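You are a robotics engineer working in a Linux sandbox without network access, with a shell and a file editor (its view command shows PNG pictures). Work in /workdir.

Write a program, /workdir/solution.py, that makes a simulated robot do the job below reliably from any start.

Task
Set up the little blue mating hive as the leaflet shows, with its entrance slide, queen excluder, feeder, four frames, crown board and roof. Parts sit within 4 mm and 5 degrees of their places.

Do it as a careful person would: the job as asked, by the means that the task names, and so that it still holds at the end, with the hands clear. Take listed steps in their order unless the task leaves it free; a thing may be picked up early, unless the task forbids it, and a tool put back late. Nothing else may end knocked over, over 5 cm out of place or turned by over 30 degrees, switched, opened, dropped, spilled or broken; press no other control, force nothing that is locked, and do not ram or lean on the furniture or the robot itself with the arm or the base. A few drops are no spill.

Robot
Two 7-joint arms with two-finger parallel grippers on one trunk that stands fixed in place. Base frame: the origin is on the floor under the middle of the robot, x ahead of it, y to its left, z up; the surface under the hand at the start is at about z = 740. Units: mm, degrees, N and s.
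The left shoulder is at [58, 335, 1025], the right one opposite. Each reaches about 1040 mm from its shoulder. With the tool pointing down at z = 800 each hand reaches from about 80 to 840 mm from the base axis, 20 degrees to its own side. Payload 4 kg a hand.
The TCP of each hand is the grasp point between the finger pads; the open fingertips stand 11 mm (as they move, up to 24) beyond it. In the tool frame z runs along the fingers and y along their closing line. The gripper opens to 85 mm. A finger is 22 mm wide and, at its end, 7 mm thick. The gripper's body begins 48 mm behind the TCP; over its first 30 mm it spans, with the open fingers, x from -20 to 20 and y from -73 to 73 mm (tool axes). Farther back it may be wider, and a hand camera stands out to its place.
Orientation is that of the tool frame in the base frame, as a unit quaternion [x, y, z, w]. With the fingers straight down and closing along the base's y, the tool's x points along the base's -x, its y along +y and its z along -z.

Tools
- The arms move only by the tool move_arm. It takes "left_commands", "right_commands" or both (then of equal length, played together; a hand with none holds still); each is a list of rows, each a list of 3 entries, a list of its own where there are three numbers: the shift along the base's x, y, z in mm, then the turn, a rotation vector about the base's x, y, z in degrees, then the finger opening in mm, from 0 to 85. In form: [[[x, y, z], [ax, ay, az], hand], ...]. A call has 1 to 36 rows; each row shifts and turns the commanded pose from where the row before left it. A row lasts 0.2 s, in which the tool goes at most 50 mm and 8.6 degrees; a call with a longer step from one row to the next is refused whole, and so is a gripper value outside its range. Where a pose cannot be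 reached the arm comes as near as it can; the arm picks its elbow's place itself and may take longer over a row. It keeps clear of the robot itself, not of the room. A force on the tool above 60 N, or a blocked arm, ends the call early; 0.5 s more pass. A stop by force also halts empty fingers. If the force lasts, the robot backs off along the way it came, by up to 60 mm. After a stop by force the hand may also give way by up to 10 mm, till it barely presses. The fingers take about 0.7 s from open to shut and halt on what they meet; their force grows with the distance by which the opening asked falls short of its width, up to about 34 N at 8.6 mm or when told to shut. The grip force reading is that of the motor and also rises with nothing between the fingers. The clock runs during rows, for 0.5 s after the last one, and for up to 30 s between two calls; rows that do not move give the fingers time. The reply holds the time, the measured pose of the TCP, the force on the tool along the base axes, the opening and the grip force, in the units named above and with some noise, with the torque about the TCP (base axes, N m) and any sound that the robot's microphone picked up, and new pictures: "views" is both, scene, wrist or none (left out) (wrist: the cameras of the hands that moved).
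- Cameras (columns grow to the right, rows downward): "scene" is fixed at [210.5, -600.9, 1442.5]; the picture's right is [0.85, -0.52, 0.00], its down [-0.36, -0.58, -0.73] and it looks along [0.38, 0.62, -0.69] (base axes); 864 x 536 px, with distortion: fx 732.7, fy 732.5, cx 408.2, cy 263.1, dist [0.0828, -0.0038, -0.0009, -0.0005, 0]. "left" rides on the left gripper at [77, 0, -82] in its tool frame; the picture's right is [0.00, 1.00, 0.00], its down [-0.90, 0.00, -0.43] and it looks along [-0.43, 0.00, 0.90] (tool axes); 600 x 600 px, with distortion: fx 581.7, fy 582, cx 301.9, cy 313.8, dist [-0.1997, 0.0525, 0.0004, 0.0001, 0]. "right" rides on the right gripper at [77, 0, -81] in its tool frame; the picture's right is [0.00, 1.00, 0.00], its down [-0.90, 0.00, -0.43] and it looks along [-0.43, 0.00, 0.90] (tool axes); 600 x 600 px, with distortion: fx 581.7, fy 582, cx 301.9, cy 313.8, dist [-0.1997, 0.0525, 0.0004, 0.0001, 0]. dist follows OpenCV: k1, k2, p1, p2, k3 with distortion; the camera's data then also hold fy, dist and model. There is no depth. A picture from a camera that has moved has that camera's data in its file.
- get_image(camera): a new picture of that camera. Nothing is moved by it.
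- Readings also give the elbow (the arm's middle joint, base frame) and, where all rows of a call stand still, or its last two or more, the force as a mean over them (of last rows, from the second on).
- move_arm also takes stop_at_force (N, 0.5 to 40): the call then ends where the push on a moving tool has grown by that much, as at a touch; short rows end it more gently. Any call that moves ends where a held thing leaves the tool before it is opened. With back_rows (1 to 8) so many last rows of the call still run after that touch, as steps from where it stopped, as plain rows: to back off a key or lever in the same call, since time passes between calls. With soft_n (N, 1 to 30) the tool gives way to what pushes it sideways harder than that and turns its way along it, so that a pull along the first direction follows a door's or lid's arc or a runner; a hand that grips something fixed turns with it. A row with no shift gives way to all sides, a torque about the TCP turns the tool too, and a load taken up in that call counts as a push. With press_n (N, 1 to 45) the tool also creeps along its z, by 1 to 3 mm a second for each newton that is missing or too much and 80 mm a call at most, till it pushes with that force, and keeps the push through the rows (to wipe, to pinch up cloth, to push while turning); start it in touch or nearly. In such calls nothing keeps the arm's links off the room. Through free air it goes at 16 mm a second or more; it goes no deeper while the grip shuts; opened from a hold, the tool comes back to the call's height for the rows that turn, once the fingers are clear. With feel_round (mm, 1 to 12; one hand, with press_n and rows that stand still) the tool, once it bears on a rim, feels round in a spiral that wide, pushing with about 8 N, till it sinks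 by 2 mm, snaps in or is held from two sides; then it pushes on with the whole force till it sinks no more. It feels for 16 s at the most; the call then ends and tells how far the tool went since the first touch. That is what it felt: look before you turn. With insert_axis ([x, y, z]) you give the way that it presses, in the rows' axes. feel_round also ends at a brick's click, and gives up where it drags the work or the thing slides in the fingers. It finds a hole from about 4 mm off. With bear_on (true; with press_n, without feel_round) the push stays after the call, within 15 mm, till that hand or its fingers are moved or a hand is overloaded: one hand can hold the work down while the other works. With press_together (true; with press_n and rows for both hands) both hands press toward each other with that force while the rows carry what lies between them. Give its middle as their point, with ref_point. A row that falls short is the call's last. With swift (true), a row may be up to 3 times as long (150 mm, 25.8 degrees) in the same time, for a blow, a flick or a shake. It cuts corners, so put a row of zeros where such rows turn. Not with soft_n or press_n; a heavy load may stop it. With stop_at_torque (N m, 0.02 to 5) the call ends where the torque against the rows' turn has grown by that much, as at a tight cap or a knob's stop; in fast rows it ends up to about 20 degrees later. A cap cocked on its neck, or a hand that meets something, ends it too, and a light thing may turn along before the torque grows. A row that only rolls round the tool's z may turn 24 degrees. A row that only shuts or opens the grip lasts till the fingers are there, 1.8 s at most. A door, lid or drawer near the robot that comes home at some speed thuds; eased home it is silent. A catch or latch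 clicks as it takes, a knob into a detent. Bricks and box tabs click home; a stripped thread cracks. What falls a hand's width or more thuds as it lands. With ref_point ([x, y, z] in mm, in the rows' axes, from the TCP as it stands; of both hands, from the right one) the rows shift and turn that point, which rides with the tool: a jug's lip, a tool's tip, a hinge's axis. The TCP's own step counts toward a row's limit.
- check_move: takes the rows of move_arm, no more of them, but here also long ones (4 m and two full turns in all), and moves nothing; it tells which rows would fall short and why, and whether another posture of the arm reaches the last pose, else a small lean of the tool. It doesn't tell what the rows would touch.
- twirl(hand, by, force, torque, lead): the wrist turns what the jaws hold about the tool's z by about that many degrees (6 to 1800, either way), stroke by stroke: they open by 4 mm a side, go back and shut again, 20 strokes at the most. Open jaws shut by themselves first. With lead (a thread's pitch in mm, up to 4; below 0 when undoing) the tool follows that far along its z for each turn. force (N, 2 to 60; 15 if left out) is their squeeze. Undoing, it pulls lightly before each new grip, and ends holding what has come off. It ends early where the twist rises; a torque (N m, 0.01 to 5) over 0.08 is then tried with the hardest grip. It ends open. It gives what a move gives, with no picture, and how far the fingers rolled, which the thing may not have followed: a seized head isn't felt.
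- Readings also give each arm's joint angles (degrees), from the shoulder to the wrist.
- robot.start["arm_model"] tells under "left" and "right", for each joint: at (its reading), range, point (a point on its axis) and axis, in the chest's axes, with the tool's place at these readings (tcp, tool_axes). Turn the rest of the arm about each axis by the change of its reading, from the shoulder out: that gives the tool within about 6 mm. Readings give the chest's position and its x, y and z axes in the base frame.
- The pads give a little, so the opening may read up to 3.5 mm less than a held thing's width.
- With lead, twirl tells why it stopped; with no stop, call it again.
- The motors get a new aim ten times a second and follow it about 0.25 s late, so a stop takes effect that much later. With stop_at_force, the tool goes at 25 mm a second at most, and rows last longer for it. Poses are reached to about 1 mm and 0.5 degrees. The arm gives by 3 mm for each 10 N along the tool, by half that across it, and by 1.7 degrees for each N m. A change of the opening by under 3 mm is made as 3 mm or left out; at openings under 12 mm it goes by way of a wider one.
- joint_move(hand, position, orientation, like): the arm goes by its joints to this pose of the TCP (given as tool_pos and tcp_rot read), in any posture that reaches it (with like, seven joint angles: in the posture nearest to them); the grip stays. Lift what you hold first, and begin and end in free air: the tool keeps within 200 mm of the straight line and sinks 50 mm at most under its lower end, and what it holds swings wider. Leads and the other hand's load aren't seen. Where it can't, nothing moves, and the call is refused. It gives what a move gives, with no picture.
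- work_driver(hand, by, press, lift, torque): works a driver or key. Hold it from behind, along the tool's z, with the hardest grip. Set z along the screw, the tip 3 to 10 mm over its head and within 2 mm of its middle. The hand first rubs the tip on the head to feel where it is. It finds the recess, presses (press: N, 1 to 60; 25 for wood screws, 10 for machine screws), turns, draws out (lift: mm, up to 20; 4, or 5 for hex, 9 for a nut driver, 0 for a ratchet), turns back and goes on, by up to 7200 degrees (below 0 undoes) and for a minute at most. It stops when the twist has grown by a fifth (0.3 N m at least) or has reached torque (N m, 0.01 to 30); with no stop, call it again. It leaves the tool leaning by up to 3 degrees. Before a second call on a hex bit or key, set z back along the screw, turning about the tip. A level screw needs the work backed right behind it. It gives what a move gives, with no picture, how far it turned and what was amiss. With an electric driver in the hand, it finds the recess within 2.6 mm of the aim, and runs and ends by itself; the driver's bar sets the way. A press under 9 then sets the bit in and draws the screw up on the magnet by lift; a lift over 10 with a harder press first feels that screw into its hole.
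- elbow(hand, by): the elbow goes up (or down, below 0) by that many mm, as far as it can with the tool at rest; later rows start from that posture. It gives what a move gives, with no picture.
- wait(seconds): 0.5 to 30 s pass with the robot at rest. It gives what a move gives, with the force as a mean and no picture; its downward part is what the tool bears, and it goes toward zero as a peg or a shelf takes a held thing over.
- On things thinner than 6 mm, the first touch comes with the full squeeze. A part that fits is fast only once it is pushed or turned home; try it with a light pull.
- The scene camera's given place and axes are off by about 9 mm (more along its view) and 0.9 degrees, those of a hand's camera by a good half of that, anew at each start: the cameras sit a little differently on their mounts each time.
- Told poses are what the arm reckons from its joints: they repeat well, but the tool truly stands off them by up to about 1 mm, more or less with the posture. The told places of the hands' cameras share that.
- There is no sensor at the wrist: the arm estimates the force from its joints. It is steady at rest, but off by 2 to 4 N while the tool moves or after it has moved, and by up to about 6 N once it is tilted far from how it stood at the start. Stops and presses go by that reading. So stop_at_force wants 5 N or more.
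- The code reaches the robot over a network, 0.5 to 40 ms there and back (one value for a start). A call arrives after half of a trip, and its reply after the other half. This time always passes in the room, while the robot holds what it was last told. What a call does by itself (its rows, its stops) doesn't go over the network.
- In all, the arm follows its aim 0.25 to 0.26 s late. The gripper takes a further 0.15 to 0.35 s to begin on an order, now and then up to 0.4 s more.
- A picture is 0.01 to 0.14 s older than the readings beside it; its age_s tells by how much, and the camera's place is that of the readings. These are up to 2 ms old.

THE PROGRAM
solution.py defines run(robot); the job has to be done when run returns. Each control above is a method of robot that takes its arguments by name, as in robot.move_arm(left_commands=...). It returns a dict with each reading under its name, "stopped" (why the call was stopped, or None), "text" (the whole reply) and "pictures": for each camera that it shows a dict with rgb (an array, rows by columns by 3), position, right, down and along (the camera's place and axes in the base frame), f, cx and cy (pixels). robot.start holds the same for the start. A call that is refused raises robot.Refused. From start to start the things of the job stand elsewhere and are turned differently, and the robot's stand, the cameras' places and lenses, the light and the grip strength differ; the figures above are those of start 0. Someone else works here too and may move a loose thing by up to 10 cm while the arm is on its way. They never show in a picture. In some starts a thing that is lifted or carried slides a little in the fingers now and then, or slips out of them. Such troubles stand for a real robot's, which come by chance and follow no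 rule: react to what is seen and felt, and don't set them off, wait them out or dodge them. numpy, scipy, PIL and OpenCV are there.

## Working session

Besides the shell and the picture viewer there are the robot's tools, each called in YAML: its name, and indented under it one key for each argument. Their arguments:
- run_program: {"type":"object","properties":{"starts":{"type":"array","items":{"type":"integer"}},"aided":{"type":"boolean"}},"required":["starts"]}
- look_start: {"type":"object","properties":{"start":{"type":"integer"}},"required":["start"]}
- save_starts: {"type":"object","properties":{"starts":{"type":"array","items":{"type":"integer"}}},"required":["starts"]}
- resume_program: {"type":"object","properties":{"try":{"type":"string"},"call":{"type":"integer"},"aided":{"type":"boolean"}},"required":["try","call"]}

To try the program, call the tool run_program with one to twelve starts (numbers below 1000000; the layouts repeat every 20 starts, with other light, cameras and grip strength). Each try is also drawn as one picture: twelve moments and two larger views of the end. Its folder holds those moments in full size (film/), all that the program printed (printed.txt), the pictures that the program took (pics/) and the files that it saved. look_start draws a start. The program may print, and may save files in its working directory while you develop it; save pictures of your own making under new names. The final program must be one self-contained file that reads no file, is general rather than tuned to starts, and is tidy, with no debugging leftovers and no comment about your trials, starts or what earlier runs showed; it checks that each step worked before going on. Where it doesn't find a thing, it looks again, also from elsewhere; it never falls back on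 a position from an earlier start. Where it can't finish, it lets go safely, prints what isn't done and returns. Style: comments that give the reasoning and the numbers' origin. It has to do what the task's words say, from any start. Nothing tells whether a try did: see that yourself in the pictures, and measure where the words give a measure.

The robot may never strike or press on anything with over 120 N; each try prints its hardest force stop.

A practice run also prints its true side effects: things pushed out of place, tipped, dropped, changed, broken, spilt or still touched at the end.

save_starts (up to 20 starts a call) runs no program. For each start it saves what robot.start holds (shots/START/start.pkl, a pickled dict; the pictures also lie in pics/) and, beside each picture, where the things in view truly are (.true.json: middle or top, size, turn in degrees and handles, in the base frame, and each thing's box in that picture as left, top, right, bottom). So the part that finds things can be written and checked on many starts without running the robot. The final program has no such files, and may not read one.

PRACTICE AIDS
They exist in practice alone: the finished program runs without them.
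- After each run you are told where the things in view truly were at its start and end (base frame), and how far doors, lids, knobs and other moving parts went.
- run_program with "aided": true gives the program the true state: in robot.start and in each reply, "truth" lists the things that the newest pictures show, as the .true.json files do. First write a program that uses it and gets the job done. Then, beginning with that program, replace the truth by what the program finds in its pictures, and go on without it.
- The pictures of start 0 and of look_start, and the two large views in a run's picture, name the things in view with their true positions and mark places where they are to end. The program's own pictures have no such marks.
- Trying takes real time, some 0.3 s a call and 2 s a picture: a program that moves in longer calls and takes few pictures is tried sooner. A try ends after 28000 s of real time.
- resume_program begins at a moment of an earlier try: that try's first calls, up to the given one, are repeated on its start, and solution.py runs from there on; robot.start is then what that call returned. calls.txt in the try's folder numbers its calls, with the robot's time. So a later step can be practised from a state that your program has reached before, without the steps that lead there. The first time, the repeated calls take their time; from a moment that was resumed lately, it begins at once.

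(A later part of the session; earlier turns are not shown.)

```bash
cd /workdir && cat src/c_view.py
```

```text
# ---------------------------------------------------------------- pictures

# Hue ranges (degrees) and least saturation of the paints, after white balance.
PAINTS = {'red': (-20, 10, 0.45), 'wood': (10, 58, 0.17), 'yellow': (38, 66, 0.42),
          'green': (85, 165, 0.2), 'blue': (192, 240, 0.42)}
WAYS = 8    # edge directions are told apart in this many steps


def sample(image, pixels):
    grid = pixels.astype(np.float32)
    return cv2.remap(image, grid[..., 0], grid[..., 1], cv2.INTER_LINEAR)


class View:
    """A picture from a hand's camera, with the poses of both hands at that moment."""

    def __init__(self, picture, arm):
        self.arm = arm
        self.hands = [(arm.shape.fingers, arm.pose), (arm.other.shape.boxes, arm.other.pose)]
        axes = np.column_stack([picture['right'], picture['down'], picture['along']])
        self.told = make_pose(Rotation.from_matrix(axes).as_matrix(), picture['position'])
        self.correction = np.eye(4)     # set where the view is tied to the hive
        self.focal = np.array([picture['f'], picture.get('fy', picture['f'])])
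        self.centre = np.array([picture['cx'], picture['cy']])
        self.dist = np.array(picture.get('dist', np.zeros(5)), float)
        self.size = np.array(picture['rgb'].shape[1::-1])
        self.rgb = cv2.GaussianBlur(picture['rgb'].astype(np.float32) / 255, (0, 0), 0.8)
        lab = cv2.cvtColor(self.rgb, cv2.COLOR_RGB2Lab)
        self.gx, self.gy = cv2.Sobel(lab, -1, 1, 0) / 8, cv2.Sobel(lab, -1, 0, 1) / 8
        self.paints = self.find_paints()
        self.maps = {}

    @property
    def camera(self):
        return self.correction @ self.told @ self.arm.mount_error

    def find_paints(self):
        """A mask for each paint. Table and boards are grey, which gives the white balance."""
        small, white = self.rgb[::4, ::4], np.ones(3, np.float32)
        for limit in (0.4, 0.2, 0.12):
            hsv = cv2.cvtColor(small * (white.mean() / white), cv2.COLOR_RGB2HSV)
            grey = (hsv[..., 1] < limit) & (hsv[..., 2] > 0.2) & (small.max(-1) < 0.95)
            white = np.median(small[grey], axis=0) if grey.any() else white
        if grey.mean() > 0.25 or not self.arm.whites:
            self.arm.whites.append(white / white.mean())
        white = np.median(self.arm.whites, axis=0)
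        hue, saturation, value = cv2.split(
            cv2.cvtColor(self.rgb / white, cv2.COLOR_RGB2HSV))
        masks = {name: ((hue - low) % 360 <= high - low) & (saturation > least) & (value > 0.1)
                 for name, (low, high, least) in PAINTS.items()}
        masks['grey'] = (saturation < 0.4) & (value > 0.1)
        masks['any'] = value >= 0
        return masks

    def pixels(self, points):
        """Where points given in the camera's frame appear."""
        k1, k2, p1, p2, k3 = self.dist.tolist()
        depth = np.maximum(points[..., 2], 1)
        x, y = points[..., 0] / depth, points[..., 1] / depth
        r = np.minimum(x * x + y * y, 1.0)
        radial = 1 + r * (k1 + r * (k2 + r * k3))
        return np.stack([x * radial + 2 * p1 * x * y + p2 * (r + 2 * x * x),
                         y * radial + 2 * p2 * x * y + p1 * (r + 2 * y * y)],
                        -1) * self.focal + self.centre

    def project(self, points):
        return self.pixels(apply(inv(self.camera), points))

    def on_level(self, pixels, height):
        """The points at this height that the pixels show."""
        plain = (np.asarray(pixels, float).reshape(-1, 1, 2) - self.centre) / self.focal
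        flat_ = cv2.undistortPoints(plain, np.eye(3), self.dist)[:, 0]
        camera = self.camera
        rays = np.c_[flat_, np.ones(len(flat_))] @ camera[:3, :3].T
        return camera[:3, 3] + rays * ((height - camera[2, 3]) / np.minimum(rays[:, 2:], -1e-3))

    def shows(self, pixels, border=6):
        return ((pixels > border) & (pixels < self.size - border)).all(-1)

    def blocked(self, points, blockers):
        """Which points are hidden by the hands or by the (shape, pose) blockers."""
        out = np.zeros(points.shape[:-1], bool)
        eye = self.camera[:3, 3]
        for boxes, pose in self.hands + [(shape.boxes, pose) for shape, pose in blockers]:
            back = inv(pose)
            start, ends = apply(back, eye), apply(back, points)
            bounds = np.c_[boxes[:, :, 0].min(0), boxes[:, :, 1].max(0)]
            behind = hidden(start, ends, [bounds], skin=-0.7) & ~out
            if behind.any():
                out[behind] = hidden(start, ends[behind], boxes, skin=-0.7)
        return out

    def covered(self, things, paint):
        """A mask of where the (shape, pose) things have this paint."""
        mask = np.zeros(self.size[::-1], np.uint8)
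        for shape, pose in things:
            for box in shape.boxes[shape.box_colours == paint]:
                corners = self.project(apply(pose, wire([box], np.inf))).astype(np.int32)
                cv2.fillConvexPoly(mask, cv2.convexHull(corners), 1)
        return cv2.dilate(mask, np.ones((7, 7))) > 0

    def evidence(self, blur):
        """Maps from -1 to 1: nearness of an edge for each direction, then each paint."""
        if blur not in self.maps:
            xx, yy, xy = (cv2.GaussianBlur((a * b).sum(-1), (0, 0), 1.0) for a, b in
                          ((self.gx, self.gx), (self.gy, self.gy), (self.gx, self.gy)))
            angle = 0.5 * np.arctan2(2 * xy, xx - yy)
            strength = 100 * np.sqrt(np.hypot(xx - yy, 2 * xy))
            lines = cv2.Canny((strength * np.cos(angle)).astype(np.int16),
                              (strength * np.sin(angle)).astype(np.int16), 70, 150, L2gradient=True)
            maps = []
            for way in range(WAYS):
                alike = (lines > 0) & (np.abs(np.sin(angle - way * np.pi / WAYS)) < 0.33)
                distance = cv2.distanceTransform((~alike).astype(np.uint8), cv2.DIST_L2, 3)
                maps.append(np.exp(-0.5 * np.minimum(distance / blur, 6) ** 2))
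            maps += [cv2.GaussianBlur(mask.astype(np.float32), (0, 0), blur / 2)
                     for mask in self.paints.values()]
            maps = 2 * np.array(maps + [maps[0] * 0 + 0.5], np.float16) - 1
            maps[:, [0, -1], :] = maps[:, :, [0, -1]] = 0   # outside the picture nothing is known
            self.maps[blur] = maps
        return self.maps[blur]

    def find_edges(self, pixels, normals, reach):
        """Offset along each normal to the likeliest colour edge, and that edge's strength."""
        steps = np.arange(-reach - 1, reach + 1.1, 0.5)
        line = pixels[:, None] + steps[:, None] * normals[:, None]
        across = (normals[:, ::-1] * (1, -1))[:, None]
        slope = sum(sample(self.gx, line + k * across) * normals[:, 0, None, None]
                    + sample(self.gy, line + k * across) * normals[:, 1, None, None]
                    for k in (-2, 0, 2)) / 3
        slope = cv2.GaussianBlur(norm(slope, axis=2), (5, 1), 1.0)
        left, mid, right = slope[:, :-2], slope[:, 1:-1], slope[:, 2:]
        worth = (((mid >= left) & (mid > right)) * np.sqrt(np.minimum(mid, 8))
                 * np.exp(-1.5 * (steps[1:-1] / reach) ** 2))
        best = np.arange(len(pixels)), worth.argmax(1)
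        left, mid, right = left[best], mid[best], right[best]
        offset = steps[1:-1][best[1]] + 0.25 * (left - right) / np.minimum(left - 2 * mid + right, -1e-6)
        return offset, mid * (worth[best] > 0)


# ---------------------------------------------------------------- fitting a shape to pictures

# How far (mm, degrees) a pose may stray from its first guess, along and about its own axes.
STANDING = (20, 20, 1.0, 0.3, 0.3, 10)
FREE = (10, 10, 10, 10, 10, 10)
ARM_ERROR = 0.8     # the data sheet says that a tool stands up to about 1 mm off its told place


def match_edges(view, shape, pose, blockers, reach):
    """The shape's visible edge points, each with the nearest edge in the picture."""
    points = apply(pose, shape.edge_points)
    pixels = view.project(points)
    ways = view.project(points + shape.edge_ways @ pose[:3, :3].T) - pixels
    length = norm(ways, axis=1)
    seen = (view.shows(pixels) & (length > 0.25) & ~view.blocked(points, blockers)
            & shape.showing(apply(inv(pose), view.camera[:3, 3])))
    if not seen.any():
        return np.zeros((0, 3)), np.zeros((0, 2)), np.zeros((0, 2)), np.zeros(0), np.zeros(0)
    normals = (ways[seen] / length[seen, None])[:, ::-1] * (1, -1)
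    # Pixels count as if seen from 250 mm: close by, an error of 1 mm would put an edge out of reach.
    zoom = np.clip(250 / np.median(norm(points[seen] - view.camera[:3, 3], axis=1)), 1, 2.5)
    offset, strength = view.find_edges(pixels[seen], normals, round(reach * zoom))
    weight = np.minimum(strength / 3, 1) * (strength > 0.6)
    return (shape.edge_points[seen], pixels[seen] + offset[:, None] * normals, normals,
            weight / zoom, offset / zoom)


def solve(misfit, x, stray, scale):
    """One robust Gauss-Newton step that also keeps x within about stray of zero."""
    now = misfit(x)
    slope = np.column_stack([(misfit(x + 0.01 * e) - now) / 0.01 for e in np.eye(len(x))])
    # Neighbouring edge points share their errors, so about ten count as one.
    prior = 3.0 / np.square(stray)
    step = np.zeros(len(x))
    for _ in range(5):
        weighted = slope.T / (1 + ((now + slope @ step) / scale) ** 2)
        step = -np.linalg.solve(weighted @ slope + np.diag(prior), weighted @ now + prior * x)
    return x + step


def edge_misfit(view, camera, pose, match):
    points, found, normals, weight, _ = match
    return weight * ((view.pixels(apply(inv(camera) @ pose, points)) - found) * normals).sum(1)


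def refine(shape, views, pose, stray=STANDING, blockers=(), reaches=(6, 4, 3, 2)):
    """The pose near the given one at which the shape's edges fit the pictures best, and its support.

    Where there are several views, each may see the shape shifted by the arm's own error.
    """
    middle, x = shift(shape.middle), np.zeros(6 + 3 * len(views))
    stray = np.r_[stray, np.full(3 * len(views), ARM_ERROR if len(views) > 1 else 0.001)]

    def posed(p):
        mean = pose @ middle @ nudge(p[:6]) @ inv(middle)
        return [mean] + [shift(slip) @ mean for slip in p[6:].reshape(-1, 3)]

    for reach in reaches:
        matches = [match_edges(view, shape, seen, blockers, reach) for view, seen in zip(views, posed(x)[1:])]
        x = solve(lambda p: np.concatenate([
            edge_misfit(view, view.camera, seen, match)
            for view, seen, match in zip(views, posed(p)[1:], matches)]), x, stray, reach / 4)
        x[6:] = np.clip(x[6:], -2.5 * ARM_ERROR, 2.5 * ARM_ERROR)
    return posed(x)[0], support(shape, views, posed(x)[1:], blockers)


def support(shape, views, poses, blockers=()):
    """How well each view bears its pose out: shares of edge points and of paint that agree."""
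    edges, paint, painted = [], [], shape.skin[shape.colours == shape.paint]
    for view, pose in zip(views, poses):
        *_, weight, offset = match_edges(view, shape, pose, blockers, 4)
        edges += list((weight > 0) & (np.abs(offset) < 1.7))
        points = apply(pose, painted)
        pixels = view.project(points)
        seen = (view.shows(pixels) & ~view.blocked(points, blockers)
                & ~hidden(apply(inv(pose), view.camera[:3, 3]), painted, shape.boxes, 0.1))
        u, v = np.rint(pixels[seen]).astype(int).T
        paint += list(view.paints[shape.paint][v, u])
    # With the added counts a shape nearly out of sight fails, and hidden paint counts neither way.
    return sum(edges) / (len(edges) + 8), (sum(paint) + 1) / (len(paint) + 2)


def merit(found):
    _, (edges, paint) = found
    return edges + 0.3 * paint


# ---------------------------------------------------------------- searching for a shape

def likeness(shape, views, rotations, places, blur, blockers=(), count=60):
    """Score each of n rotations at each of its k places (n, k, 3) by edges and paint."""
    pick = np.random.default_rng(0).permutation
    edge, skin = pick(len(shape.edge_points))[:2 * count], pick(len(shape.skin))[:2 * count]
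    local = np.r_[shape.edge_points[edge], shape.skin[skin]]
    is_edge = np.arange(len(local)) < len(edge)
    turned = local @ rotations.transpose(0, 2, 1)
    ways = shape.edge_ways[edge] @ rotations.transpose(0, 2, 1)
    middle = places.mean(1)
    total = np.zeros(places.shape[:2])
    for view in views:
        maps, back = view.evidence(blur), inv(view.camera)
        names = list(view.paints) + ['']
        # What is hidden and how edges run hardly changes over the places of one rotation.
        eye = np.einsum('nij,ni->nj', rotations, view.camera[:3, 3] - middle)
        points = turned + middle[:, None]
        seen = np.c_[shape.showing(eye[:, None], edge), ~hidden(eye[:, None], shape.skin[skin], shape.boxes, 0.1)]
        seen &= ~view.blocked(points, blockers)
        run = view.project(points[:, is_edge] + ways) - view.project(points[:, is_edge])
        channel = np.zeros(seen.shape, int)
        channel[:, is_edge] = np.rint(np.arctan2(run[..., 0], -run[..., 1]) * WAYS / np.pi) % WAYS
        channel[:, ~is_edge] = [WAYS + names.index(colour) for colour in shape.colours[skin]]
        weight = seen * np.where(is_edge, 1 / len(edge), 1 / len(skin))
        offsets = (turned @ back[:3, :3].T).astype(np.float32)
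        origins = apply(back, places).astype(np.float32)
        batch = max(1, 200000 // (places.shape[1] * len(local)))
        for i in range(0, len(rotations), batch):
            part = slice(i, i + batch)
            pixels = view.pixels(origins[part, :, None] + offsets[part, None])
            u, v = np.moveaxis(np.clip(pixels + 0.5, 0, view.size - 1).astype(int), -1, 0)
            total[part] += (maps[channel[part, None], v, u] * weight[part, None]).sum(-1)
    return total / len(views)


def distinct(shape, poses, count):
    """The first poses that differ from each other."""
    kept = []
    for pose in poses:
        if len(kept) < count and all(
                norm(apply(pose, shape.middle) - apply(other, shape.middle)) > 12
                or gap(pose, other)[1] > 20 for other in kept):
            kept.append(pose)
    return kept


def climb(shape, views, poses, spread, blockers=()):
    """Improve rough poses by random steps that shrink, along and about their own axes."""
    random = np.random.default_rng(0)
    poses, tries = np.array(poses), 40
    for size, blur in ((1, 6), (1, 6), (0.7, 6), (0.6, 3), (0.4, 3), (0.3, 3), (0.2, 3)):
        steps = random.normal(size=(len(poses), tries, 6)) * spread * size
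        steps[:, 0] = 0
        middles = ((shape.middle + steps[..., :3]) @ poses[:, :3, :3].transpose(0, 2, 1)
                   + poses[:, None, :3, 3])
        rotations = Rotation.from_rotvec(steps[..., 3:].reshape(-1, 3), degrees=True).as_matrix()
        rotations = np.repeat(poses[:, :3, :3], tries, axis=0) @ rotations
        places = middles.reshape(-1, 3) - rotations @ shape.middle
        score = likeness(shape, views, rotations, places[:, None], blur, blockers).reshape(-1, tries)
        best = np.arange(len(poses)) * tries + score.argmax(1)
        poses[:, :3, :3], poses[:, :3, 3] = rotations[best], places[best]
    return list(poses[np.argsort(-score.max(1))])


def trials_on_level(shape, views, rests, yaws, centre, radius, paint):
    """Trials for a shape that lies in one of the rests: its mark near all pixels of a paint.

    A trial is a set of rotations, a point of the shape, and the spots at which to try that point.
    """
    for rest in rests:
        height = apply(rest, shape.mark)[2]
        cells = [np.zeros((0, 2))]
        for view in views:
            mask = cv2.dilate(view.paints[paint].astype(np.uint8), np.ones((shape.halo,) * 2))
            pixels = np.argwhere(mask[::3, ::3])[:, ::-1] * 3
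            if len(pixels):
                cells.append(np.rint(view.on_level(pixels, height)[:, :2] / 5) * 5)
        cells = np.unique(np.concatenate(cells), axis=0)
        cells = cells[norm(cells - centre[:2], axis=1) < radius + norm(shape.mark - shape.middle)]
        turns = np.array([(turn(Z, yaw) @ rest)[:3, :3] for yaw in yaws])
        yield turns, shape.mark, np.c_[cells, np.full(len(cells), height)]


def trials_in_space(shape, views, centre, radius, blockers, table_edge):
    """Trials for a shape that lies in any way and at any height.

    The middle of its paint is tried where the lines of sight to that paint meet. Spots come first
    that are near the centre, and whose paint is not that of a known thing or of the floor.
    """
    span, heights = np.arange(-radius, radius, 10), np.arange(TABLE + 2, TABLE + 190, 10)
    spots = np.stack(np.meshgrid(centre[0] + span, centre[1] + span, heights), -1).reshape(-1, 3)
    spots = np.r_[spots, spots + 5]     # this lattice leaves the smallest gaps
    seen_by, worth = np.zeros(len(spots)), -norm((spots - centre)[:, :2], axis=1) / 400
    for view in views:
        paint = view.paints[shape.paint].astype(np.float32)
        known = view.covered(blockers, shape.paint)
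        pixels = view.project(spots)
        u, v = np.clip(pixels, 0, view.size - 1).astype(int).T
        seen = view.shows(pixels) & ~view.blocked(spots, blockers)
        keep = ~seen | (cv2.dilate(paint, np.ones((9, 9)))[v, u] > 0)
        on_table = view.on_level(np.c_[u, v], TABLE)[:, 0] > table_edge
        worth += seen * np.where(on_table, 1, 0.3) * cv2.blur(paint * np.where(known, 0.3, 1), (35, 35))[v, u]
        spots, seen_by, worth = spots[keep], (seen_by + seen)[keep], worth[keep]
    best = np.argsort(-worth)
    # All parts but the slide look the same when turned half round.
    turns = np.array([(turn(Z, yaw) @ shape.resting(down, 0))[:3, :3] for down in all_round(80)
                      if down[0] > -0.1 or shape is SLIDE for yaw in range(0, 360, 18)])
    yield turns, shape.skin[shape.colours == shape.paint].mean(0), spots[best[seen_by[best] > 1][:1200]]


def search(shape, views, trials, stray, blockers=(), possible=lambda pose: True):
    """The possible poses that the best of the trials lead to, each with its support."""
    rough = []
    for turns, point, spots in trials:
        tiles = np.floor((spots - spots.min(0, initial=1e9)) / 60)
        for tile in np.unique(tiles, axis=0):
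            places = spots[(tiles == tile).all(1)] - (turns @ point)[:, None]
            score = likeness(shape, views, turns, places, 6, blockers, count=30)
            for i in np.argsort(-score.max(1))[:6 + len(turns) // 100]:
                rough.append((score[i].max(), make_pose(turns[i], places[i, score[i].argmax()])))
    rough = distinct(shape, filter(possible, (pose for _, pose in sorted(rough, key=lambda r: -r[0]))), 24)
    if rough:
        spread = (3, 3, 0, 0, 0, 3) if stray is STANDING else (3, 3, 3, 6, 6, 6)
        rough = filter(possible, climb(shape, views, rough, spread, blockers))
    return [refine(shape, views, pose, stray, blockers) for pose in distinct(shape, rough, 8)]


def track(shape, views, pose, spread, blockers=()):
    """Find a shape again that is within spread (along and about its own axes) of a pose.

    Returns the pose and its support. Parallel edges are easily mixed up, so the search is
    repeated unless nearly all edges agree.
    """
    random, spread = np.random.default_rng(0), np.array(spread, float)
    found = [refine(shape, views, pose, spread, blockers)]
    for blur, enough in ((6, 0.91), (12, 0.85), (6, 0.8)):
        if max(found, key=merit)[1][0] > enough:
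            break
        turns = np.array([(pose @ nudge(np.r_[0, 0, 0, spread[3:] * random.uniform(-1, 1, 3)]))[:3, :3]
                          for _ in range(24)])
        middles = apply(pose, shape.middle + spread[:3] * random.uniform(-1, 1, (24, 150, 3)))
        places = middles - (turns @ shape.middle)[:, None]
        score = likeness(shape, views, turns, places, blur, blockers)
        rough = [make_pose(turns[i], places[i, score[i].argmax()]) for i in np.argsort(-score.max(1))[:6]]
        found += [refine(shape, views, guess, spread, blockers)
                  for guess in climb(shape, views, rough, np.minimum(spread / 3, 3), blockers)[:3]]
    return max(found, key=merit)


def right_way_up(views, pose):
    """The excluder's pose or its flip. Its outline is the same either way up, but 11 mm from its
    foot there are slots, and 11 mm from its top there are none. If neither shows, it is upright."""
    rows = [[(0, y, z) for y in range(-34, 35)] for z in (11, 86)]
    upright = 6 * pose[2, 2]
    for view in views:
        if abs(unit(apply(inv(pose), view.camera[:3, 3]) - EXCLUDER.middle)[0]) > 0.5:
            yellow = sample(view.paints['yellow'].astype(np.float32), view.project(apply(pose, rows))) > 0.5
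            upright += np.diff(yellow).sum(1) @ (1, -1)
    return pose if upright >= 0 else pose @ shift(0, 0, 97) @ turn(X, 180)


def calibrate(arm, views, hive):
    """Fit the camera's true place on the hand together with the hive's pose.

    The views are rolled against each other, so the two cannot be traded for one another.
    """
    alone = [track(HIVE, [view], hive, (18, 18, 10, 1, 1, 3))[0] for view in views]
    matches = [match_edges(view, HIVE, pose, (), 2) for view, pose in zip(views, alone)]
    hive = flat(*hive[:2, 3], TABLE, yaw_of(hive))
    # Unknown are the camera's error (sized as in the data sheet), the hive's, and the arm's per view.
    stray = np.r_[4, 4, 6, 0.4, 0.4, 0.4, 20, 20, 0.3, 0.03, 0.03, 10, ([ARM_ERROR] * 3 + [0.1] * 3) * len(views)]
    x = np.zeros(len(stray))
    for scale in (8, 2, 1, 0.5):
        x = solve(lambda p: np.concatenate([
            edge_misfit(view, view.told @ nudge(p[:6]), hive @ nudge(p[6:12]) @ nudge(slip), match)
            for view, match, slip in zip(views, matches, p[12:].reshape(-1, 6))]), x, stray, scale)
    arm.mount_error = nudge(x[:6])
    return hive @ nudge(x[6:12])
```

```bash
cd /workdir && cat src/d_arm.py
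```

```text
# ---------------------------------------------------------------- the arms

CAMERA_PLACE = np.array([77.0, 0.0, -82.0])     # in the tool frame, from the data sheet
CAMERA_ALONG = unit([-0.43, 0.0, 0.90])
TOUCH = 8.0     # N; a push counts as a touch only well above the force estimate's 2 to 4 N error
FELL_SHORT = 'it fell short'


class Arm:
    """One arm: what it can reach, its moves and its camera."""

    def __init__(self, robot, side):
        self.robot, self.side = robot, side
        self.sign = 1 if side == 'left' else -1
        model = robot.start['arm_model'][side]
        points = np.array(model['point']) + robot.start['chest position']
        self.shoulder = np.r_[points[0, :2], points[1, 2]]
        self.upper, self.fore = norm(points[3] - points[1]), norm(points[5] - points[3])
        self.hand_length = norm(np.subtract(model['tcp'], model['point'][5]))
        self.limits = np.array(model['range'])
        self.mount_error, self.whites = np.eye(4), []
        self.other = self.load = None   # the other arm; the Thing in this hand
        self.note(robot.start)
        self.jaw = 85.0     # the opening asked for

    def note(self, reply):
        side = self.side
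        self.pose = make_pose(Rotation.from_quat(reply[side + '_tcp_rot']).as_matrix(),
                              reply[side + '_tool_pos'])
        self.opening, self.joints = reply[side + '_opening'], reply[side + '_joint angles']
        self.force = np.array(reply[side + '_force'])
        if self.load:
            self.load.pose = self.pose @ self.load.in_hand

    @property
    def shape(self):
        return hand_shape(round(self.opening))

    def forearm(self, point, beyond=(0, 0, 0)):
        """The first four joint angles, with the elbow up, and the way that the forearm then stands.

        They bring to the point what lies so far beyond the wrist, in the forearm's axes.
        """
        reach, (x, y, z) = np.subtract(point, self.shoulder), np.add(beyond, self.fore * Z)
        out, link = np.sqrt(max(reach[:2] @ reach[:2] - y * y, 1)), np.hypot(x, z)
        bend = np.arccos(np.clip((out ** 2 + reach[2] ** 2 - self.upper ** 2 - link ** 2)
                                 / (2 * self.upper * link), -1, 1))
        pitch = np.arctan2(out, reach[2]) - np.arctan2(link * np.sin(bend), self.upper + link * np.cos(bend))
        swing, pitch, bend = np.degrees(
            [np.arctan2(reach[1], reach[0]) - np.arctan2(y, out), pitch, bend - np.arctan2(x, z)])
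        return [-self.sign * swing, pitch, 0, bend], turn(Z, swing) @ turn(Y, pitch + bend)

    def posture(self, pose):
        """Joint angles that reach the pose with the elbow up, and the degrees they have to spare."""
        joints, forearm = self.forearm(backed(pose, self.hand_length)[:3, 3])
        wrist = inv(forearm) @ pose @ turn(Z, 180)
        joints = np.r_[joints, np.degrees([self.sign * np.arctan2(wrist[1, 2], wrist[0, 2]),
                                           np.arccos(np.clip(wrist[2, 2], -1, 1)),
                                           self.sign * np.arctan2(wrist[2, 1], -wrist[2, 0])])]
        # A nearly straight elbow or wrist counts as a limit too: the arm loses a freedom there.
        spare = min(*(joints - self.limits[:, 0]), *(self.limits[:, 1] - joints),
                    joints[3] - 18, joints[5] - 12)
        return joints, spare

    def spare(self, *poses):
        return min(self.posture(pose)[1] for pose in poses)

    def route(self, start, goal):
        """Poses from start to goal. The TCP goes straight, which keeps a load over the table, and
        the wrist's three joints turn evenly, so none comes nearer to its limit than at the ends."""
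        ends = [np.r_[pose[:3, 3], self.posture(pose)[0][4:]] for pose in (start, goal)]
        change, poses = ends[1] - ends[0], []
        count = int(2 + max(norm(change[:3]) / 35, norm(change[3:]) / 6))
        for *point, swing, bend, roll in np.linspace(*ends, count)[1:]:
            hand = turn(Z, self.sign * swing) @ turn(Y, bend) @ turn(Z, self.sign * roll + 180)
            poses.append(shift(point) @ self.forearm(point, self.hand_length * hand[:3, 2])[1] @ hand)
        return poses

    def move(self, *poses, step=40.0, swing=8.0, **options):
        """Go in straight lines through the poses. Returns why it stopped early, or None."""
        rows = []
        for last, pose in zip((self.pose, *poses), poses):
            way, roll = pose[:3, 3] - last[:3, 3], rotation_vector(pose @ inv(last))
            count = int(max(1, np.ceil(norm(way) / step), np.ceil(norm(roll) / swing)))
            rows += [[(way / count).tolist(), (roll / count).tolist(), float(self.jaw)]] * count
        for i in range(0, len(rows), 36):
            reply = self.robot.move_arm(**{self.side + '_commands': rows[i:i + 36]}, **options)
            self.note(reply)
            if reply['stopped']:
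                return reply['stopped']
        distance, angle = gap(self.pose, poses[-1])
        return FELL_SHORT if distance > 5 or angle > 3 else None

    def settle(self, pose):
        """Go exactly to a pose near by; the joints' friction leaves a single move 1 mm off."""
        for _ in range(3):
            distance, angle = gap(self.pose, pose)
            if distance > 0.5 or angle > 0.25:
                stopped = self.move(pose, step=10, swing=3)
                if stopped:
                    raise Trouble(f'the {self.side} arm was stopped: {stopped}')

    def feel_to(self, goal, step=4.0):
        """Go slowly along a straight line until a touch. Returns why it stopped early, or None.

        The line is cut into stretches, and each makes up for the error of the one before.
        """
        start, length = self.pose, gap(self.pose, goal)[0]
        for part in [d / length for d in (4, length - 18) if 3 < d < length - 3] + [1]:
            stopped = self.move(between(start, goal, part), step=step, swing=2, stop_at_force=TOUCH)
            if stopped:
                return stopped
        return None

    def grip(self, opening):
        self.jaw = opening
        self.move(self.pose)

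    def holds(self, width):
        """The pads give by up to 3.5 mm; empty fingers read under 1 mm."""
        return self.opening > max(1, width - 4)

    def outline(self):
        """The corners of the hand and of its load, in the tool frame."""
        corners = self.shape.corners
        if self.load:
            corners = np.r_[corners, apply(self.load.in_hand, self.load.shape.corners)]
        return corners

    def over(self, pose, level):
        """The pose, raised so that hand and load are above a level."""
        return lifted(pose, max(0, level - apply(pose, self.outline())[:, 2].min()))

    def way_to(self, goal, level):
        """Poses that lead up, and across above a level to over the goal."""
        start = self.over(self.pose, level)
        return [start] + [self.over(pose, level) for pose in self.route(start, self.over(goal, level))]

    def swing_to(self, pose):
        """Go by the joints into the elbow-up posture, in free air. False if there is no way."""
        like = np.clip(self.posture(pose)[0], self.limits[:, 0], self.limits[:, 1])
        try:
            self.note(self.robot.joint_move(
                hand=self.side, position=pose[:3, 3].tolist(), like=like.tolist(),
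                orientation=Rotation.from_matrix(pose[:3, :3]).as_quat().tolist()))
        except self.robot.Refused:
            return False
        return True

    def travel(self, goal, level):
        """Go up, across above a level, and down to a pose."""
        step = 28 if self.load else 45
        usual = np.abs(self.posture(self.pose)[0] - self.joints).max() < 50
        stopped = self.move(*self.way_to(goal, level), step=step) if usual else FELL_SHORT
        if stopped == FELL_SHORT:
            # A joint move may sink by 50 mm on its way.
            self.move(self.over(self.pose, level + 60), step=step)
            if not self.swing_to(self.over(goal, level + 60)):
                self.swing_to(self.over(self.rest_pose(), level + 60))
            stopped = self.move(*self.way_to(goal, level), step=step)
        if not stopped and gap(self.pose, goal)[0] > 3:
            stopped = self.move(goal, step=20)
        if stopped:
            raise Trouble(f'the {self.side} arm was stopped: {stopped}')

    def view(self):
        return View(self.robot.get_image(camera=self.side)['pictures'][self.side], self)

    def heading(self, point):
        """The direction in which a point lies from the shoulder, in degrees."""
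        return np.degrees(np.arctan2(point[1] - self.shoulder[1], point[0] - self.shoulder[0]))

    def looking_at(self, point, distance, side, tilt, lean):
        """A tool pose whose camera looks at a point.

        The camera stands off toward the heading side, tilt degrees from the vertical; with the
        fingers straight down that is 25. The whole hand then leans outward by lean, for reach.
        """
        outward = turn(Z, self.heading(point))[:3, 0]
        pose = (turn(np.cross(outward, Z), lean)
                @ tool_pose((0, 0, 0), -Z, turn(Z, side)[:3, 0]) @ turn(Y, 25 - tilt))
        return shift(point - apply(pose, CAMERA_PLACE + distance * CAMERA_ALONG)) @ pose

    def rest_pose(self):
        return tool_pose((400, self.sign * 470, 1050), -Z, X)
```

```bash
cd /workdir && cat src/e_bench.py
```

```text
# ---------------------------------------------------------------- what is where

# Sets of viewpoints: the side from which the camera looks, and its tilt from the vertical.
STEEP_VIEWS = (90, 25), (0, 0), (-90, 25)
LOW_VIEWS = (-125, 45), (0, 40), (125, 45)


class Thing:
    """A thing on the table, as far as it is known.

    A part has a seat, its pose in the hive. Its lead lists the offsets from the seat at which it
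    is lined up by sight on its way in.
    """

    def __init__(self, shape, seat=None, lead=()):
        self.shape, self.name, self.seat, self.lead = shape, shape.name, seat, lead
        self.pose = self.in_hand = self.grip = self.missed_at = None
        self.seated, self.lost = False, True
        self.edges = 0      # the share of its edges that the pictures last bore out
        self.failed = []    # tool poses at which a grip on it has failed

    def seats(self, hive):
        """Its seats in the base frame: all parts but the slide fit either way round."""
        return [hive @ self.seat @ turn(Z, yaw) for yaw in (0, 180)[:1 if self.shape is SLIDE else 2]]

    def is_home(self, hive, pose):
        """Whether a pose is its seat, judged at the part's top, which is all that shows.

        A part that is down and in its own groove or notch cannot be far off from wall to wall.
        """
        limits = (3.2, 3.2 if self.shape is SLIDE else 6, 3)
        return any((np.abs(apply(inv(seat) @ pose, self.shape.mark) - self.shape.mark) < limits).all()
                   and gap(pose, seat)[1] < 7 for seat in self.seats(hive))

    def lining_up(self, hive, seat):
        return [shift(hive[:3, :3] @ offset) @ seat for offset in self.lead]


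class Bench:
    """The two arms and all things on the table; finds and follows them with the hands' cameras."""

    def __init__(self, robot):
        self.left, self.right = self.arms = Arm(robot, 'left'), Arm(robot, 'right')
        self.left.other, self.right.other = self.right, self.left
        self.hive = Thing(HIVE)
        self.fittings_board, self.parts_board = Thing(FITTINGS_BOARD), Thing(PARTS_BOARD)
        # Each first lead brings the part's foot about 14 mm over what it has to pass. The slide
        # comes down outside the wall and then in over its rails, 40 mm above its seat.
        self.slide = Thing(SLIDE, shift(-45.2, -58.1, 12), [(0, -12, 114), (0, -4, 50)])
        self.excluder = Thing(EXCLUDER, shift(40.3, 0, 12), [(0, 0, 112)])
        self.feeder = Thing(FEEDER, shift(71.2, 0, 12), [(0, 0, 114)])
        self.frames = [Thing(FRAME, shift(x, 0, 21), [(0, 0, 105)]) for x in (-76, -45, -14, 17)]
        self.crown = Thing(CROWN, shift(0, 0, RIM), [(0, 0, 24)])
        self.roof = Thing(ROOF, shift(0, 0, 98), [(0, 0, 51)])
        self.parts = [self.slide, self.excluder, self.feeder, *self.frames, self.crown, self.roof]
        self.random = np.random.default_rng(0)
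        self.things = [self.hive, self.fittings_board, self.parts_board, *self.parts]

    def scene(self, *without):
        """Shape and pose of all known things but these."""
        return [(t.shape, t.pose) for t in self.things if not t.lost and t not in without
                and not (t is self.crown and t.seated)]

    def top(self):
        """A level 13 mm above all that stands on the table."""
        tops = [apply(pose, shape.corners)[:, 2].max()
                for shape, pose in self.scene(self.left.load, self.right.load)]
        return max([TABLE + RIM + 1, *tops]) + 13

    def put_hive(self, pose):
        """Note the hive's pose; the parts in it go along."""
        for part in self.parts:
            if part.seated:
                part.pose = pose @ inv(self.hive.pose) @ part.pose
        self.hive.pose = pose

    def table_edge(self):
        """The table's front edge lies 185 mm before the middle of the boards."""
        return 200 if self.fittings_board.lost else self.fittings_board.pose[0, 3] - 185

    def room(self, tool, opening, *without):
        """How far a hand at this pose stays from the table, the leaflet and the things."""
        hand = hand_shape(opening)
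        x, _, z = apply(tool, hand.corners).T
        least = min(z.min() - TABLE, clearance(hand, tool, self.scene(*without)))
        if not self.fittings_board.lost:
            # The leaflet's easel leans back by 30 degrees and is 265 high. Its foot is at least
            # 165 behind the middle of the boards, and behind a part that has fallen there.
            foot = max([self.fittings_board.pose[0, 3] + 165,
                        *(apply(thing.pose, thing.shape.corners)[:, 0].max() - 15 for thing in without)])
            least = min(least, np.maximum(0.87 * (foot - x) + 0.5 * (z - TABLE), z - TABLE - 265).min())
        return least

    def crowding(self, part, points):
        """By how much the other things reach into the cone that a hand needs over each point.

        It counts alike if a point is near the table's edge, or too far for an upright hand.
        """
        points = np.array(points)[:, :2]
        reach = np.min([norm(points - arm.shoulder[:2], axis=1) for arm in self.arms], axis=0)
        total = np.maximum(reach - 620, 0) + np.maximum(self.table_edge() + 120 - points[:, 0], 0) / 3
        for shape, pose in self.scene(part):
            x, y, height = (apply(pose, shape.wire) - BOARD * Z).T
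            needed = np.interp(height, (-3, -2, 5, 45, 80), (0, 36, 48, 62, 75))
            total += [(needed - np.hypot(x - a, y - b)).max(initial=0) for a, b in points]
        return total

    def open_spots(self):
        """Spots well inside the table, which ends 40 mm before the boards and 160 beside them."""
        (x, right), (_, left) = self.fittings_board.pose[:2, 3], self.parts_board.pose[:2, 3]
        return np.array(list(itertools.product(np.arange(x - 100, x + 101, 20),
                                               np.arange(right - 190, left + 191, 20))))

    # ------------------------------------------------------------ moving about

    def go(self, arm, goal):
        """Travel to a pose; the other arm makes way first if it is idle and in the way."""
        other = arm.other
        way = [goal, *arm.way_to(goal, self.top())[:0:-2]]
        crossed = arm.sign * (goal[1, 3] - other.pose[1, 3]) < 0
        moving = [(arm.shape, np.eye(4))] + ([(arm.load.shape, arm.load.in_hand)] if arm.load else [])
        if not other.load and (crossed or any(
                clearance(other.shape, inv(pose) @ other.pose, moving) < 30 for pose in way)):
            self.rest(other)
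        arm.travel(goal, self.top())

    def rest(self, arm):
        if gap(arm.pose, arm.rest_pose())[0] > 20:
            arm.travel(arm.rest_pose(), self.top())

    def take_viewpoint(self, arm, point, distance, side=None, tilt=0, avoid=()):
        """Bring the camera to the free viewpoint that is nearest to the one asked for.

        side is the camera's heading from the point; left out, it is on the arm's far side.
        """
        side = arm.heading(point) if side is None else side
        if arm.other.load:
            avoid = [*avoid, (arm.other.shape, arm.other.pose), (arm.other.load.shape, arm.other.load.pose)]
        choices = itertools.product(range(-20, 51, 10), (0, 40, 90), (0, -20, 20, -45, 45))
        for lean, farther, aside in sorted(choices, key=lambda c: abs(c[0]) + c[1] / 4 + abs(c[2]) / 2):
            pose = arm.looking_at(np.asarray(point, float), distance + farther, side + aside, tilt, lean)
            if (arm.spare(pose, arm.over(pose, self.top())) > 5 and self.room(pose, 85) > 25
                    and apply(pose, hand_shape(85).corners)[:, 2].min() > self.top() - 30
                    and clearance(hand_shape(85), pose, avoid) > 35):
                if gap(arm.pose, pose)[0] > 2:
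                    arm.jaw = 85.0
                    try:
                        self.go(arm, pose)
                    except Trouble as trouble:
                        print(f'Looking from where the hand got to: {trouble}')
                return True
        return False

    def look(self, arm, point, distance, *angles):
        """Pictures of a point, one for each (side from the arm's far side, tilt) in reach."""
        other = arm.other
        if other.load and norm(other.pose[:2, 3] - point[:2]) < 300:
            aside = shift(0, point[1] + other.sign * 300 - other.pose[1, 3], 0) @ other.pose
            other.move(other.over(other.pose, self.top()), other.over(aside, self.top()), step=25)
        return [arm.view() for side, tilt in angles or [(0, 0)]
                if self.take_viewpoint(arm, point, distance, arm.heading(point) + side, tilt)]

    def nearer_arm(self, point):
        free = [arm for arm in self.arms if not arm.load]
        return min(free, key=lambda arm: norm(point[:2] - arm.shoulder[:2]))

    # ------------------------------------------------------------ finding things

    def possible(self, thing, pose):
        """Whether a thing's middle can be there: over the table, and not in another frame."""
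        middle = apply(pose, thing.shape.middle)
        twins = [t for t in self.frames if t is not thing and not t.lost and thing in self.frames]
        return (middle[0] > self.table_edge() and middle[2] > TABLE - 5
                and all(norm(middle - apply(twin.pose, FRAME.middle)) > 12 for twin in twins))

    def accept(self, thing, pose, shares, expected=False):
        """Take a fitted pose as the thing's if it is possible and the pictures bear it out.

        Where the thing was expected, good edges or good paint will do: shade and glare spoil either.
        """
        edges, paint = shares
        if expected and (edges > 0.8 or (edges > 0.6 and paint > 0.75)):
            edges = paint = 1
        if (edges < 0.7 or paint < {SLIDE: 0.15, EXCLUDER: 0.3}.get(thing.shape, 0.45)
                or apply(pose, thing.shape.corners)[:, 2].min() < TABLE - 5 or not self.possible(thing, pose)):
            return False
        thing.lost, thing.edges = False, shares[0]
        if thing is self.hive:
            self.put_hive(flat(*pose[:2, 3], TABLE, yaw_of(pose)) if lean_of(pose) < 1.2 else pose)
        else:
            thing.pose = pose if thing in self.parts else flat(*pose[:2, 3], TABLE, yaw_of(pose))
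        return True

    def follow(self, thing, views, spread):
        """Find a thing again within spread of where it is thought to be."""
        if thing.pose is None or not views:
            return False
        return self.accept(thing, *track(thing.shape, views, thing.pose, spread, self.scene(thing)), True)

    def spot(self, thing, views, centre, radius, fallen=False):
        """Search pictures for a thing: as it stands and then, if it may have fallen, lying in any way."""
        shape, blockers, found = thing.shape, self.scene(thing), []
        level = BOARD if thing in self.parts else TABLE
        yaws = (range(0, 180, 5) if thing in self.parts else
                range(0, 360, 5) if thing is self.hive else range(-120, -59, 3))
        sides = [shape.resting(down, level - 3) for down in shape.stable_sides()]

        def on_level(rests, yaws, paint=shape.paint):
            return trials_on_level(shape, views, rests, yaws, centre, radius, paint)

        def worth(fit):
            # Of two fits the one that shows more is better: little evidence agrees by chance.
            pose = fit[0]
            return merit(fit) + likeness(shape, views, pose[None, :3, :3], pose[None, None, :3, 3], 3, blockers)[0, 0] / 2

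        lying = on_level(sides, range(0, 360, 10)), FREE
        kinds = [lying if shape is SLIDE else (on_level([shift(0, 0, level)], yaws), STANDING)]
        if fallen:
            kinds.append((trials_in_space(shape, views, centre, radius, blockers, self.table_edge()), FREE))
            # The slide may hide its tab, and then shows only by its edges.
            kinds.append((on_level(sides, range(0, 360, 10), 'any'), FREE) if shape is SLIDE else lying)
        for trials, stray in kinds if views else ():
            found += search(shape, views, trials, stray, blockers, functools.partial(self.possible, thing))
            found.sort(key=worth, reverse=True)
            if found and found[0][1][0] > 0.93 and self.accept(thing, *found[0]):
                return True
        return any(self.accept(thing, *fit) for fit in found)

    def find(self, thing, near=None):
        """Look for a thing near where it was, then all over the table; end with a close look.

        A fit with few edges may be a chance likeness, and counts only once no better one is near.
        """
        near = np.r_[(apply(thing.pose, thing.shape.middle) if near is None else near)[:2], BOARD + 30]
        grid = [np.array([x, y, BOARD + 30]) for x in (440, 660) for y in (-480, -240, 0, 240, 480)]
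        rounds = [(near, STEEP_VIEWS, 0.78), (near, LOW_VIEWS, 0.78), (near, STEEP_VIEWS, 0.7)]
        rounds += [(point, STEEP_VIEWS, 0.74) for point in sorted(grid, key=lambda p: norm(p - near))]
        for point, angles, least in rounds:
            thing.lost = True
            views = self.look(self.nearer_arm(point), point, 400, *angles)
            if not self.follow(thing, views, (10, 10, 10, 8, 8, 8)) or thing.edges < 0.78:
                self.spot(thing, views, point, 200, thing in self.parts)
            edges = thing.edges
            if not thing.lost and self.confirm(thing) and max(edges, thing.edges) > least:
                return
        raise GiveUp(f'the {thing.name} was not found')

    def confirm(self, thing):
        """Look at a thing closely from two or three sides."""
        point = apply(thing.pose, thing.shape.middle)
        distance = 220 + 0.8 * np.ptp(thing.shape.corners, axis=0).max()
        views = self.look(self.nearer_arm(point), point, distance, (0, 0), (100, 30), (-100, 30))
        found = self.follow(thing, views, (5, 5, 5, 4, 4, 4))
        if found and thing is self.excluder:
            thing.pose = right_way_up(views, thing.pose)
        return found

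    def see_hive(self, views):
        """Update the hive's pose and tie the views to it, which cancels each camera's own error."""
        if not self.follow(self.hive, views, (8, 8, 1, 0.4, 0.4, 3)):
            before = self.hive.pose
            if not self.spot(self.hive, views, before[:3, 3], 130):
                self.find(self.hive)
            if gap(before, self.hive.pose)[0] > 12:
                return False
        for view in views:
            seen, _ = refine(self.hive.shape, [view], self.hive.pose, (2, 2, 2, 0.4, 0.4, 0.6),
                             self.scene(self.hive))
            view.correction = self.hive.pose @ inv(seen) @ view.correction
        return True

    def take_stock(self, thing):
        """Find a thing that has got away, and the loose parts that it may have knocked."""
        point = np.r_[apply(thing.pose, thing.shape.middle)[:2], BOARD + 30]
        near = [part for part in self.parts if part is not thing and not part.seated
                and box_distance(apply(inv(part.pose), [point]), part.shape.boxes)[0] < 110]
        thing.lost = True
        if near:
            point[:2] = (point[:2] + np.mean([part.pose[:2, 3] for part in near], axis=0)) / 2
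            views = self.look(self.nearer_arm(point), point, 400, *STEEP_VIEWS)
            for part in near:
                part.lost = not self.follow(part, views, (4, 4, 2, 3, 3, 3))
        for part in [thing, *near]:
            if part.lost:
                self.find(part)

    def survey(self):
        """Calibrate both cameras on the hive and find all things."""
        self.rest(self.left)
        if not any(self.sight_hive(np.array([x, y, TABLE + 60]))
                   and self.calibrated(self.right) and self.calibrated(self.left)
                   for x, y in ((560, 0), (480, 100), (600, -150), (680, 100), (450, -100))):
            raise Trouble('the hive was not found')
        self.rest(self.left)

        # The fittings lie to the right of the hive, the crown board and the roof to its left.
        point = np.array([540, self.hive.pose[1, 3] - 300, BOARD])
        if not self.spot(self.fittings_board, self.look(self.right, point, 480), point, 200):
            self.find(self.fittings_board, point)
        board = self.fittings_board.pose
        point = board[:3, 3] + (0, 0, 30)
        views = self.look(self.right, point, 400, (100, 20), (0, 0), (-100, 20))
        racked = [*self.frames, self.excluder]
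        for part, rack in zip(racked, RACKS):
            part.pose, part.lost = board @ rack, False
        for part in racked:
            part.lost = not self.follow(part, views, (4, 6, 1, 2, 1, 2))
        for part in [self.feeder, *(part for part in racked if part.lost), self.slide]:
            if not (self.spot(part, views, point, 230) and (part is not self.slide or self.confirm(part))):
                self.find(part, point)

        point = point + (0, 585, 0)
        views = self.look(self.left, point, 430, (0, 0), (100, 20))
        for thing in (self.roof, self.crown, self.parts_board):
            if not self.spot(thing, views, point, 100 if thing is self.parts_board else 230):
                self.find(thing, point)

    def sight_hive(self, point):
        """A first, rough pose of the hive; its height is left free, as the camera may be off."""
        self.right.mount_error = self.left.mount_error = np.eye(4)
        views = self.look(self.right, point, 430)
        trials = trials_on_level(HIVE, views, [shift(0, 0, TABLE)], range(0, 360, 5), point, 230, 'wood')
        found = [track(HIVE, views, pose, (10, 10, 15, 1, 1, 3))
                 for pose, _ in sorted(search(HIVE, views, trials, STANDING), key=merit)[-3:]]
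        pose, (edges, _) = max(found, key=merit, default=(np.eye(4), (0, 0)))
        self.hive.pose, self.hive.lost = flat(*pose[:2, 3], TABLE, yaw_of(pose)), edges < 0.6
        return not self.hive.lost

    def calibrated(self, arm):
        point = self.hive.pose[:3, 3] + (0, 0, 90)
        # Views from two distances tell a shifted camera from a turned one.
        views = joined(self.look(arm, point, distance, angles) for distance, angles in (
            (330, (115, 25)), (200, (0, 15)), (280, (-115, 25))))
        if len(views) < 2:
            return False
        # The far views come first: in them the hive is found most surely.
        pose = calibrate(arm, views, calibrate(arm, views[::2], self.hive.pose))
        # Only the grooves and the landing board tell the hive's two ends apart.
        ways = [refine(HIVE, views, way) for way in (pose, pose @ turn(Z, 180))]
        return self.accept(self.hive, *max(ways, key=merit))
```

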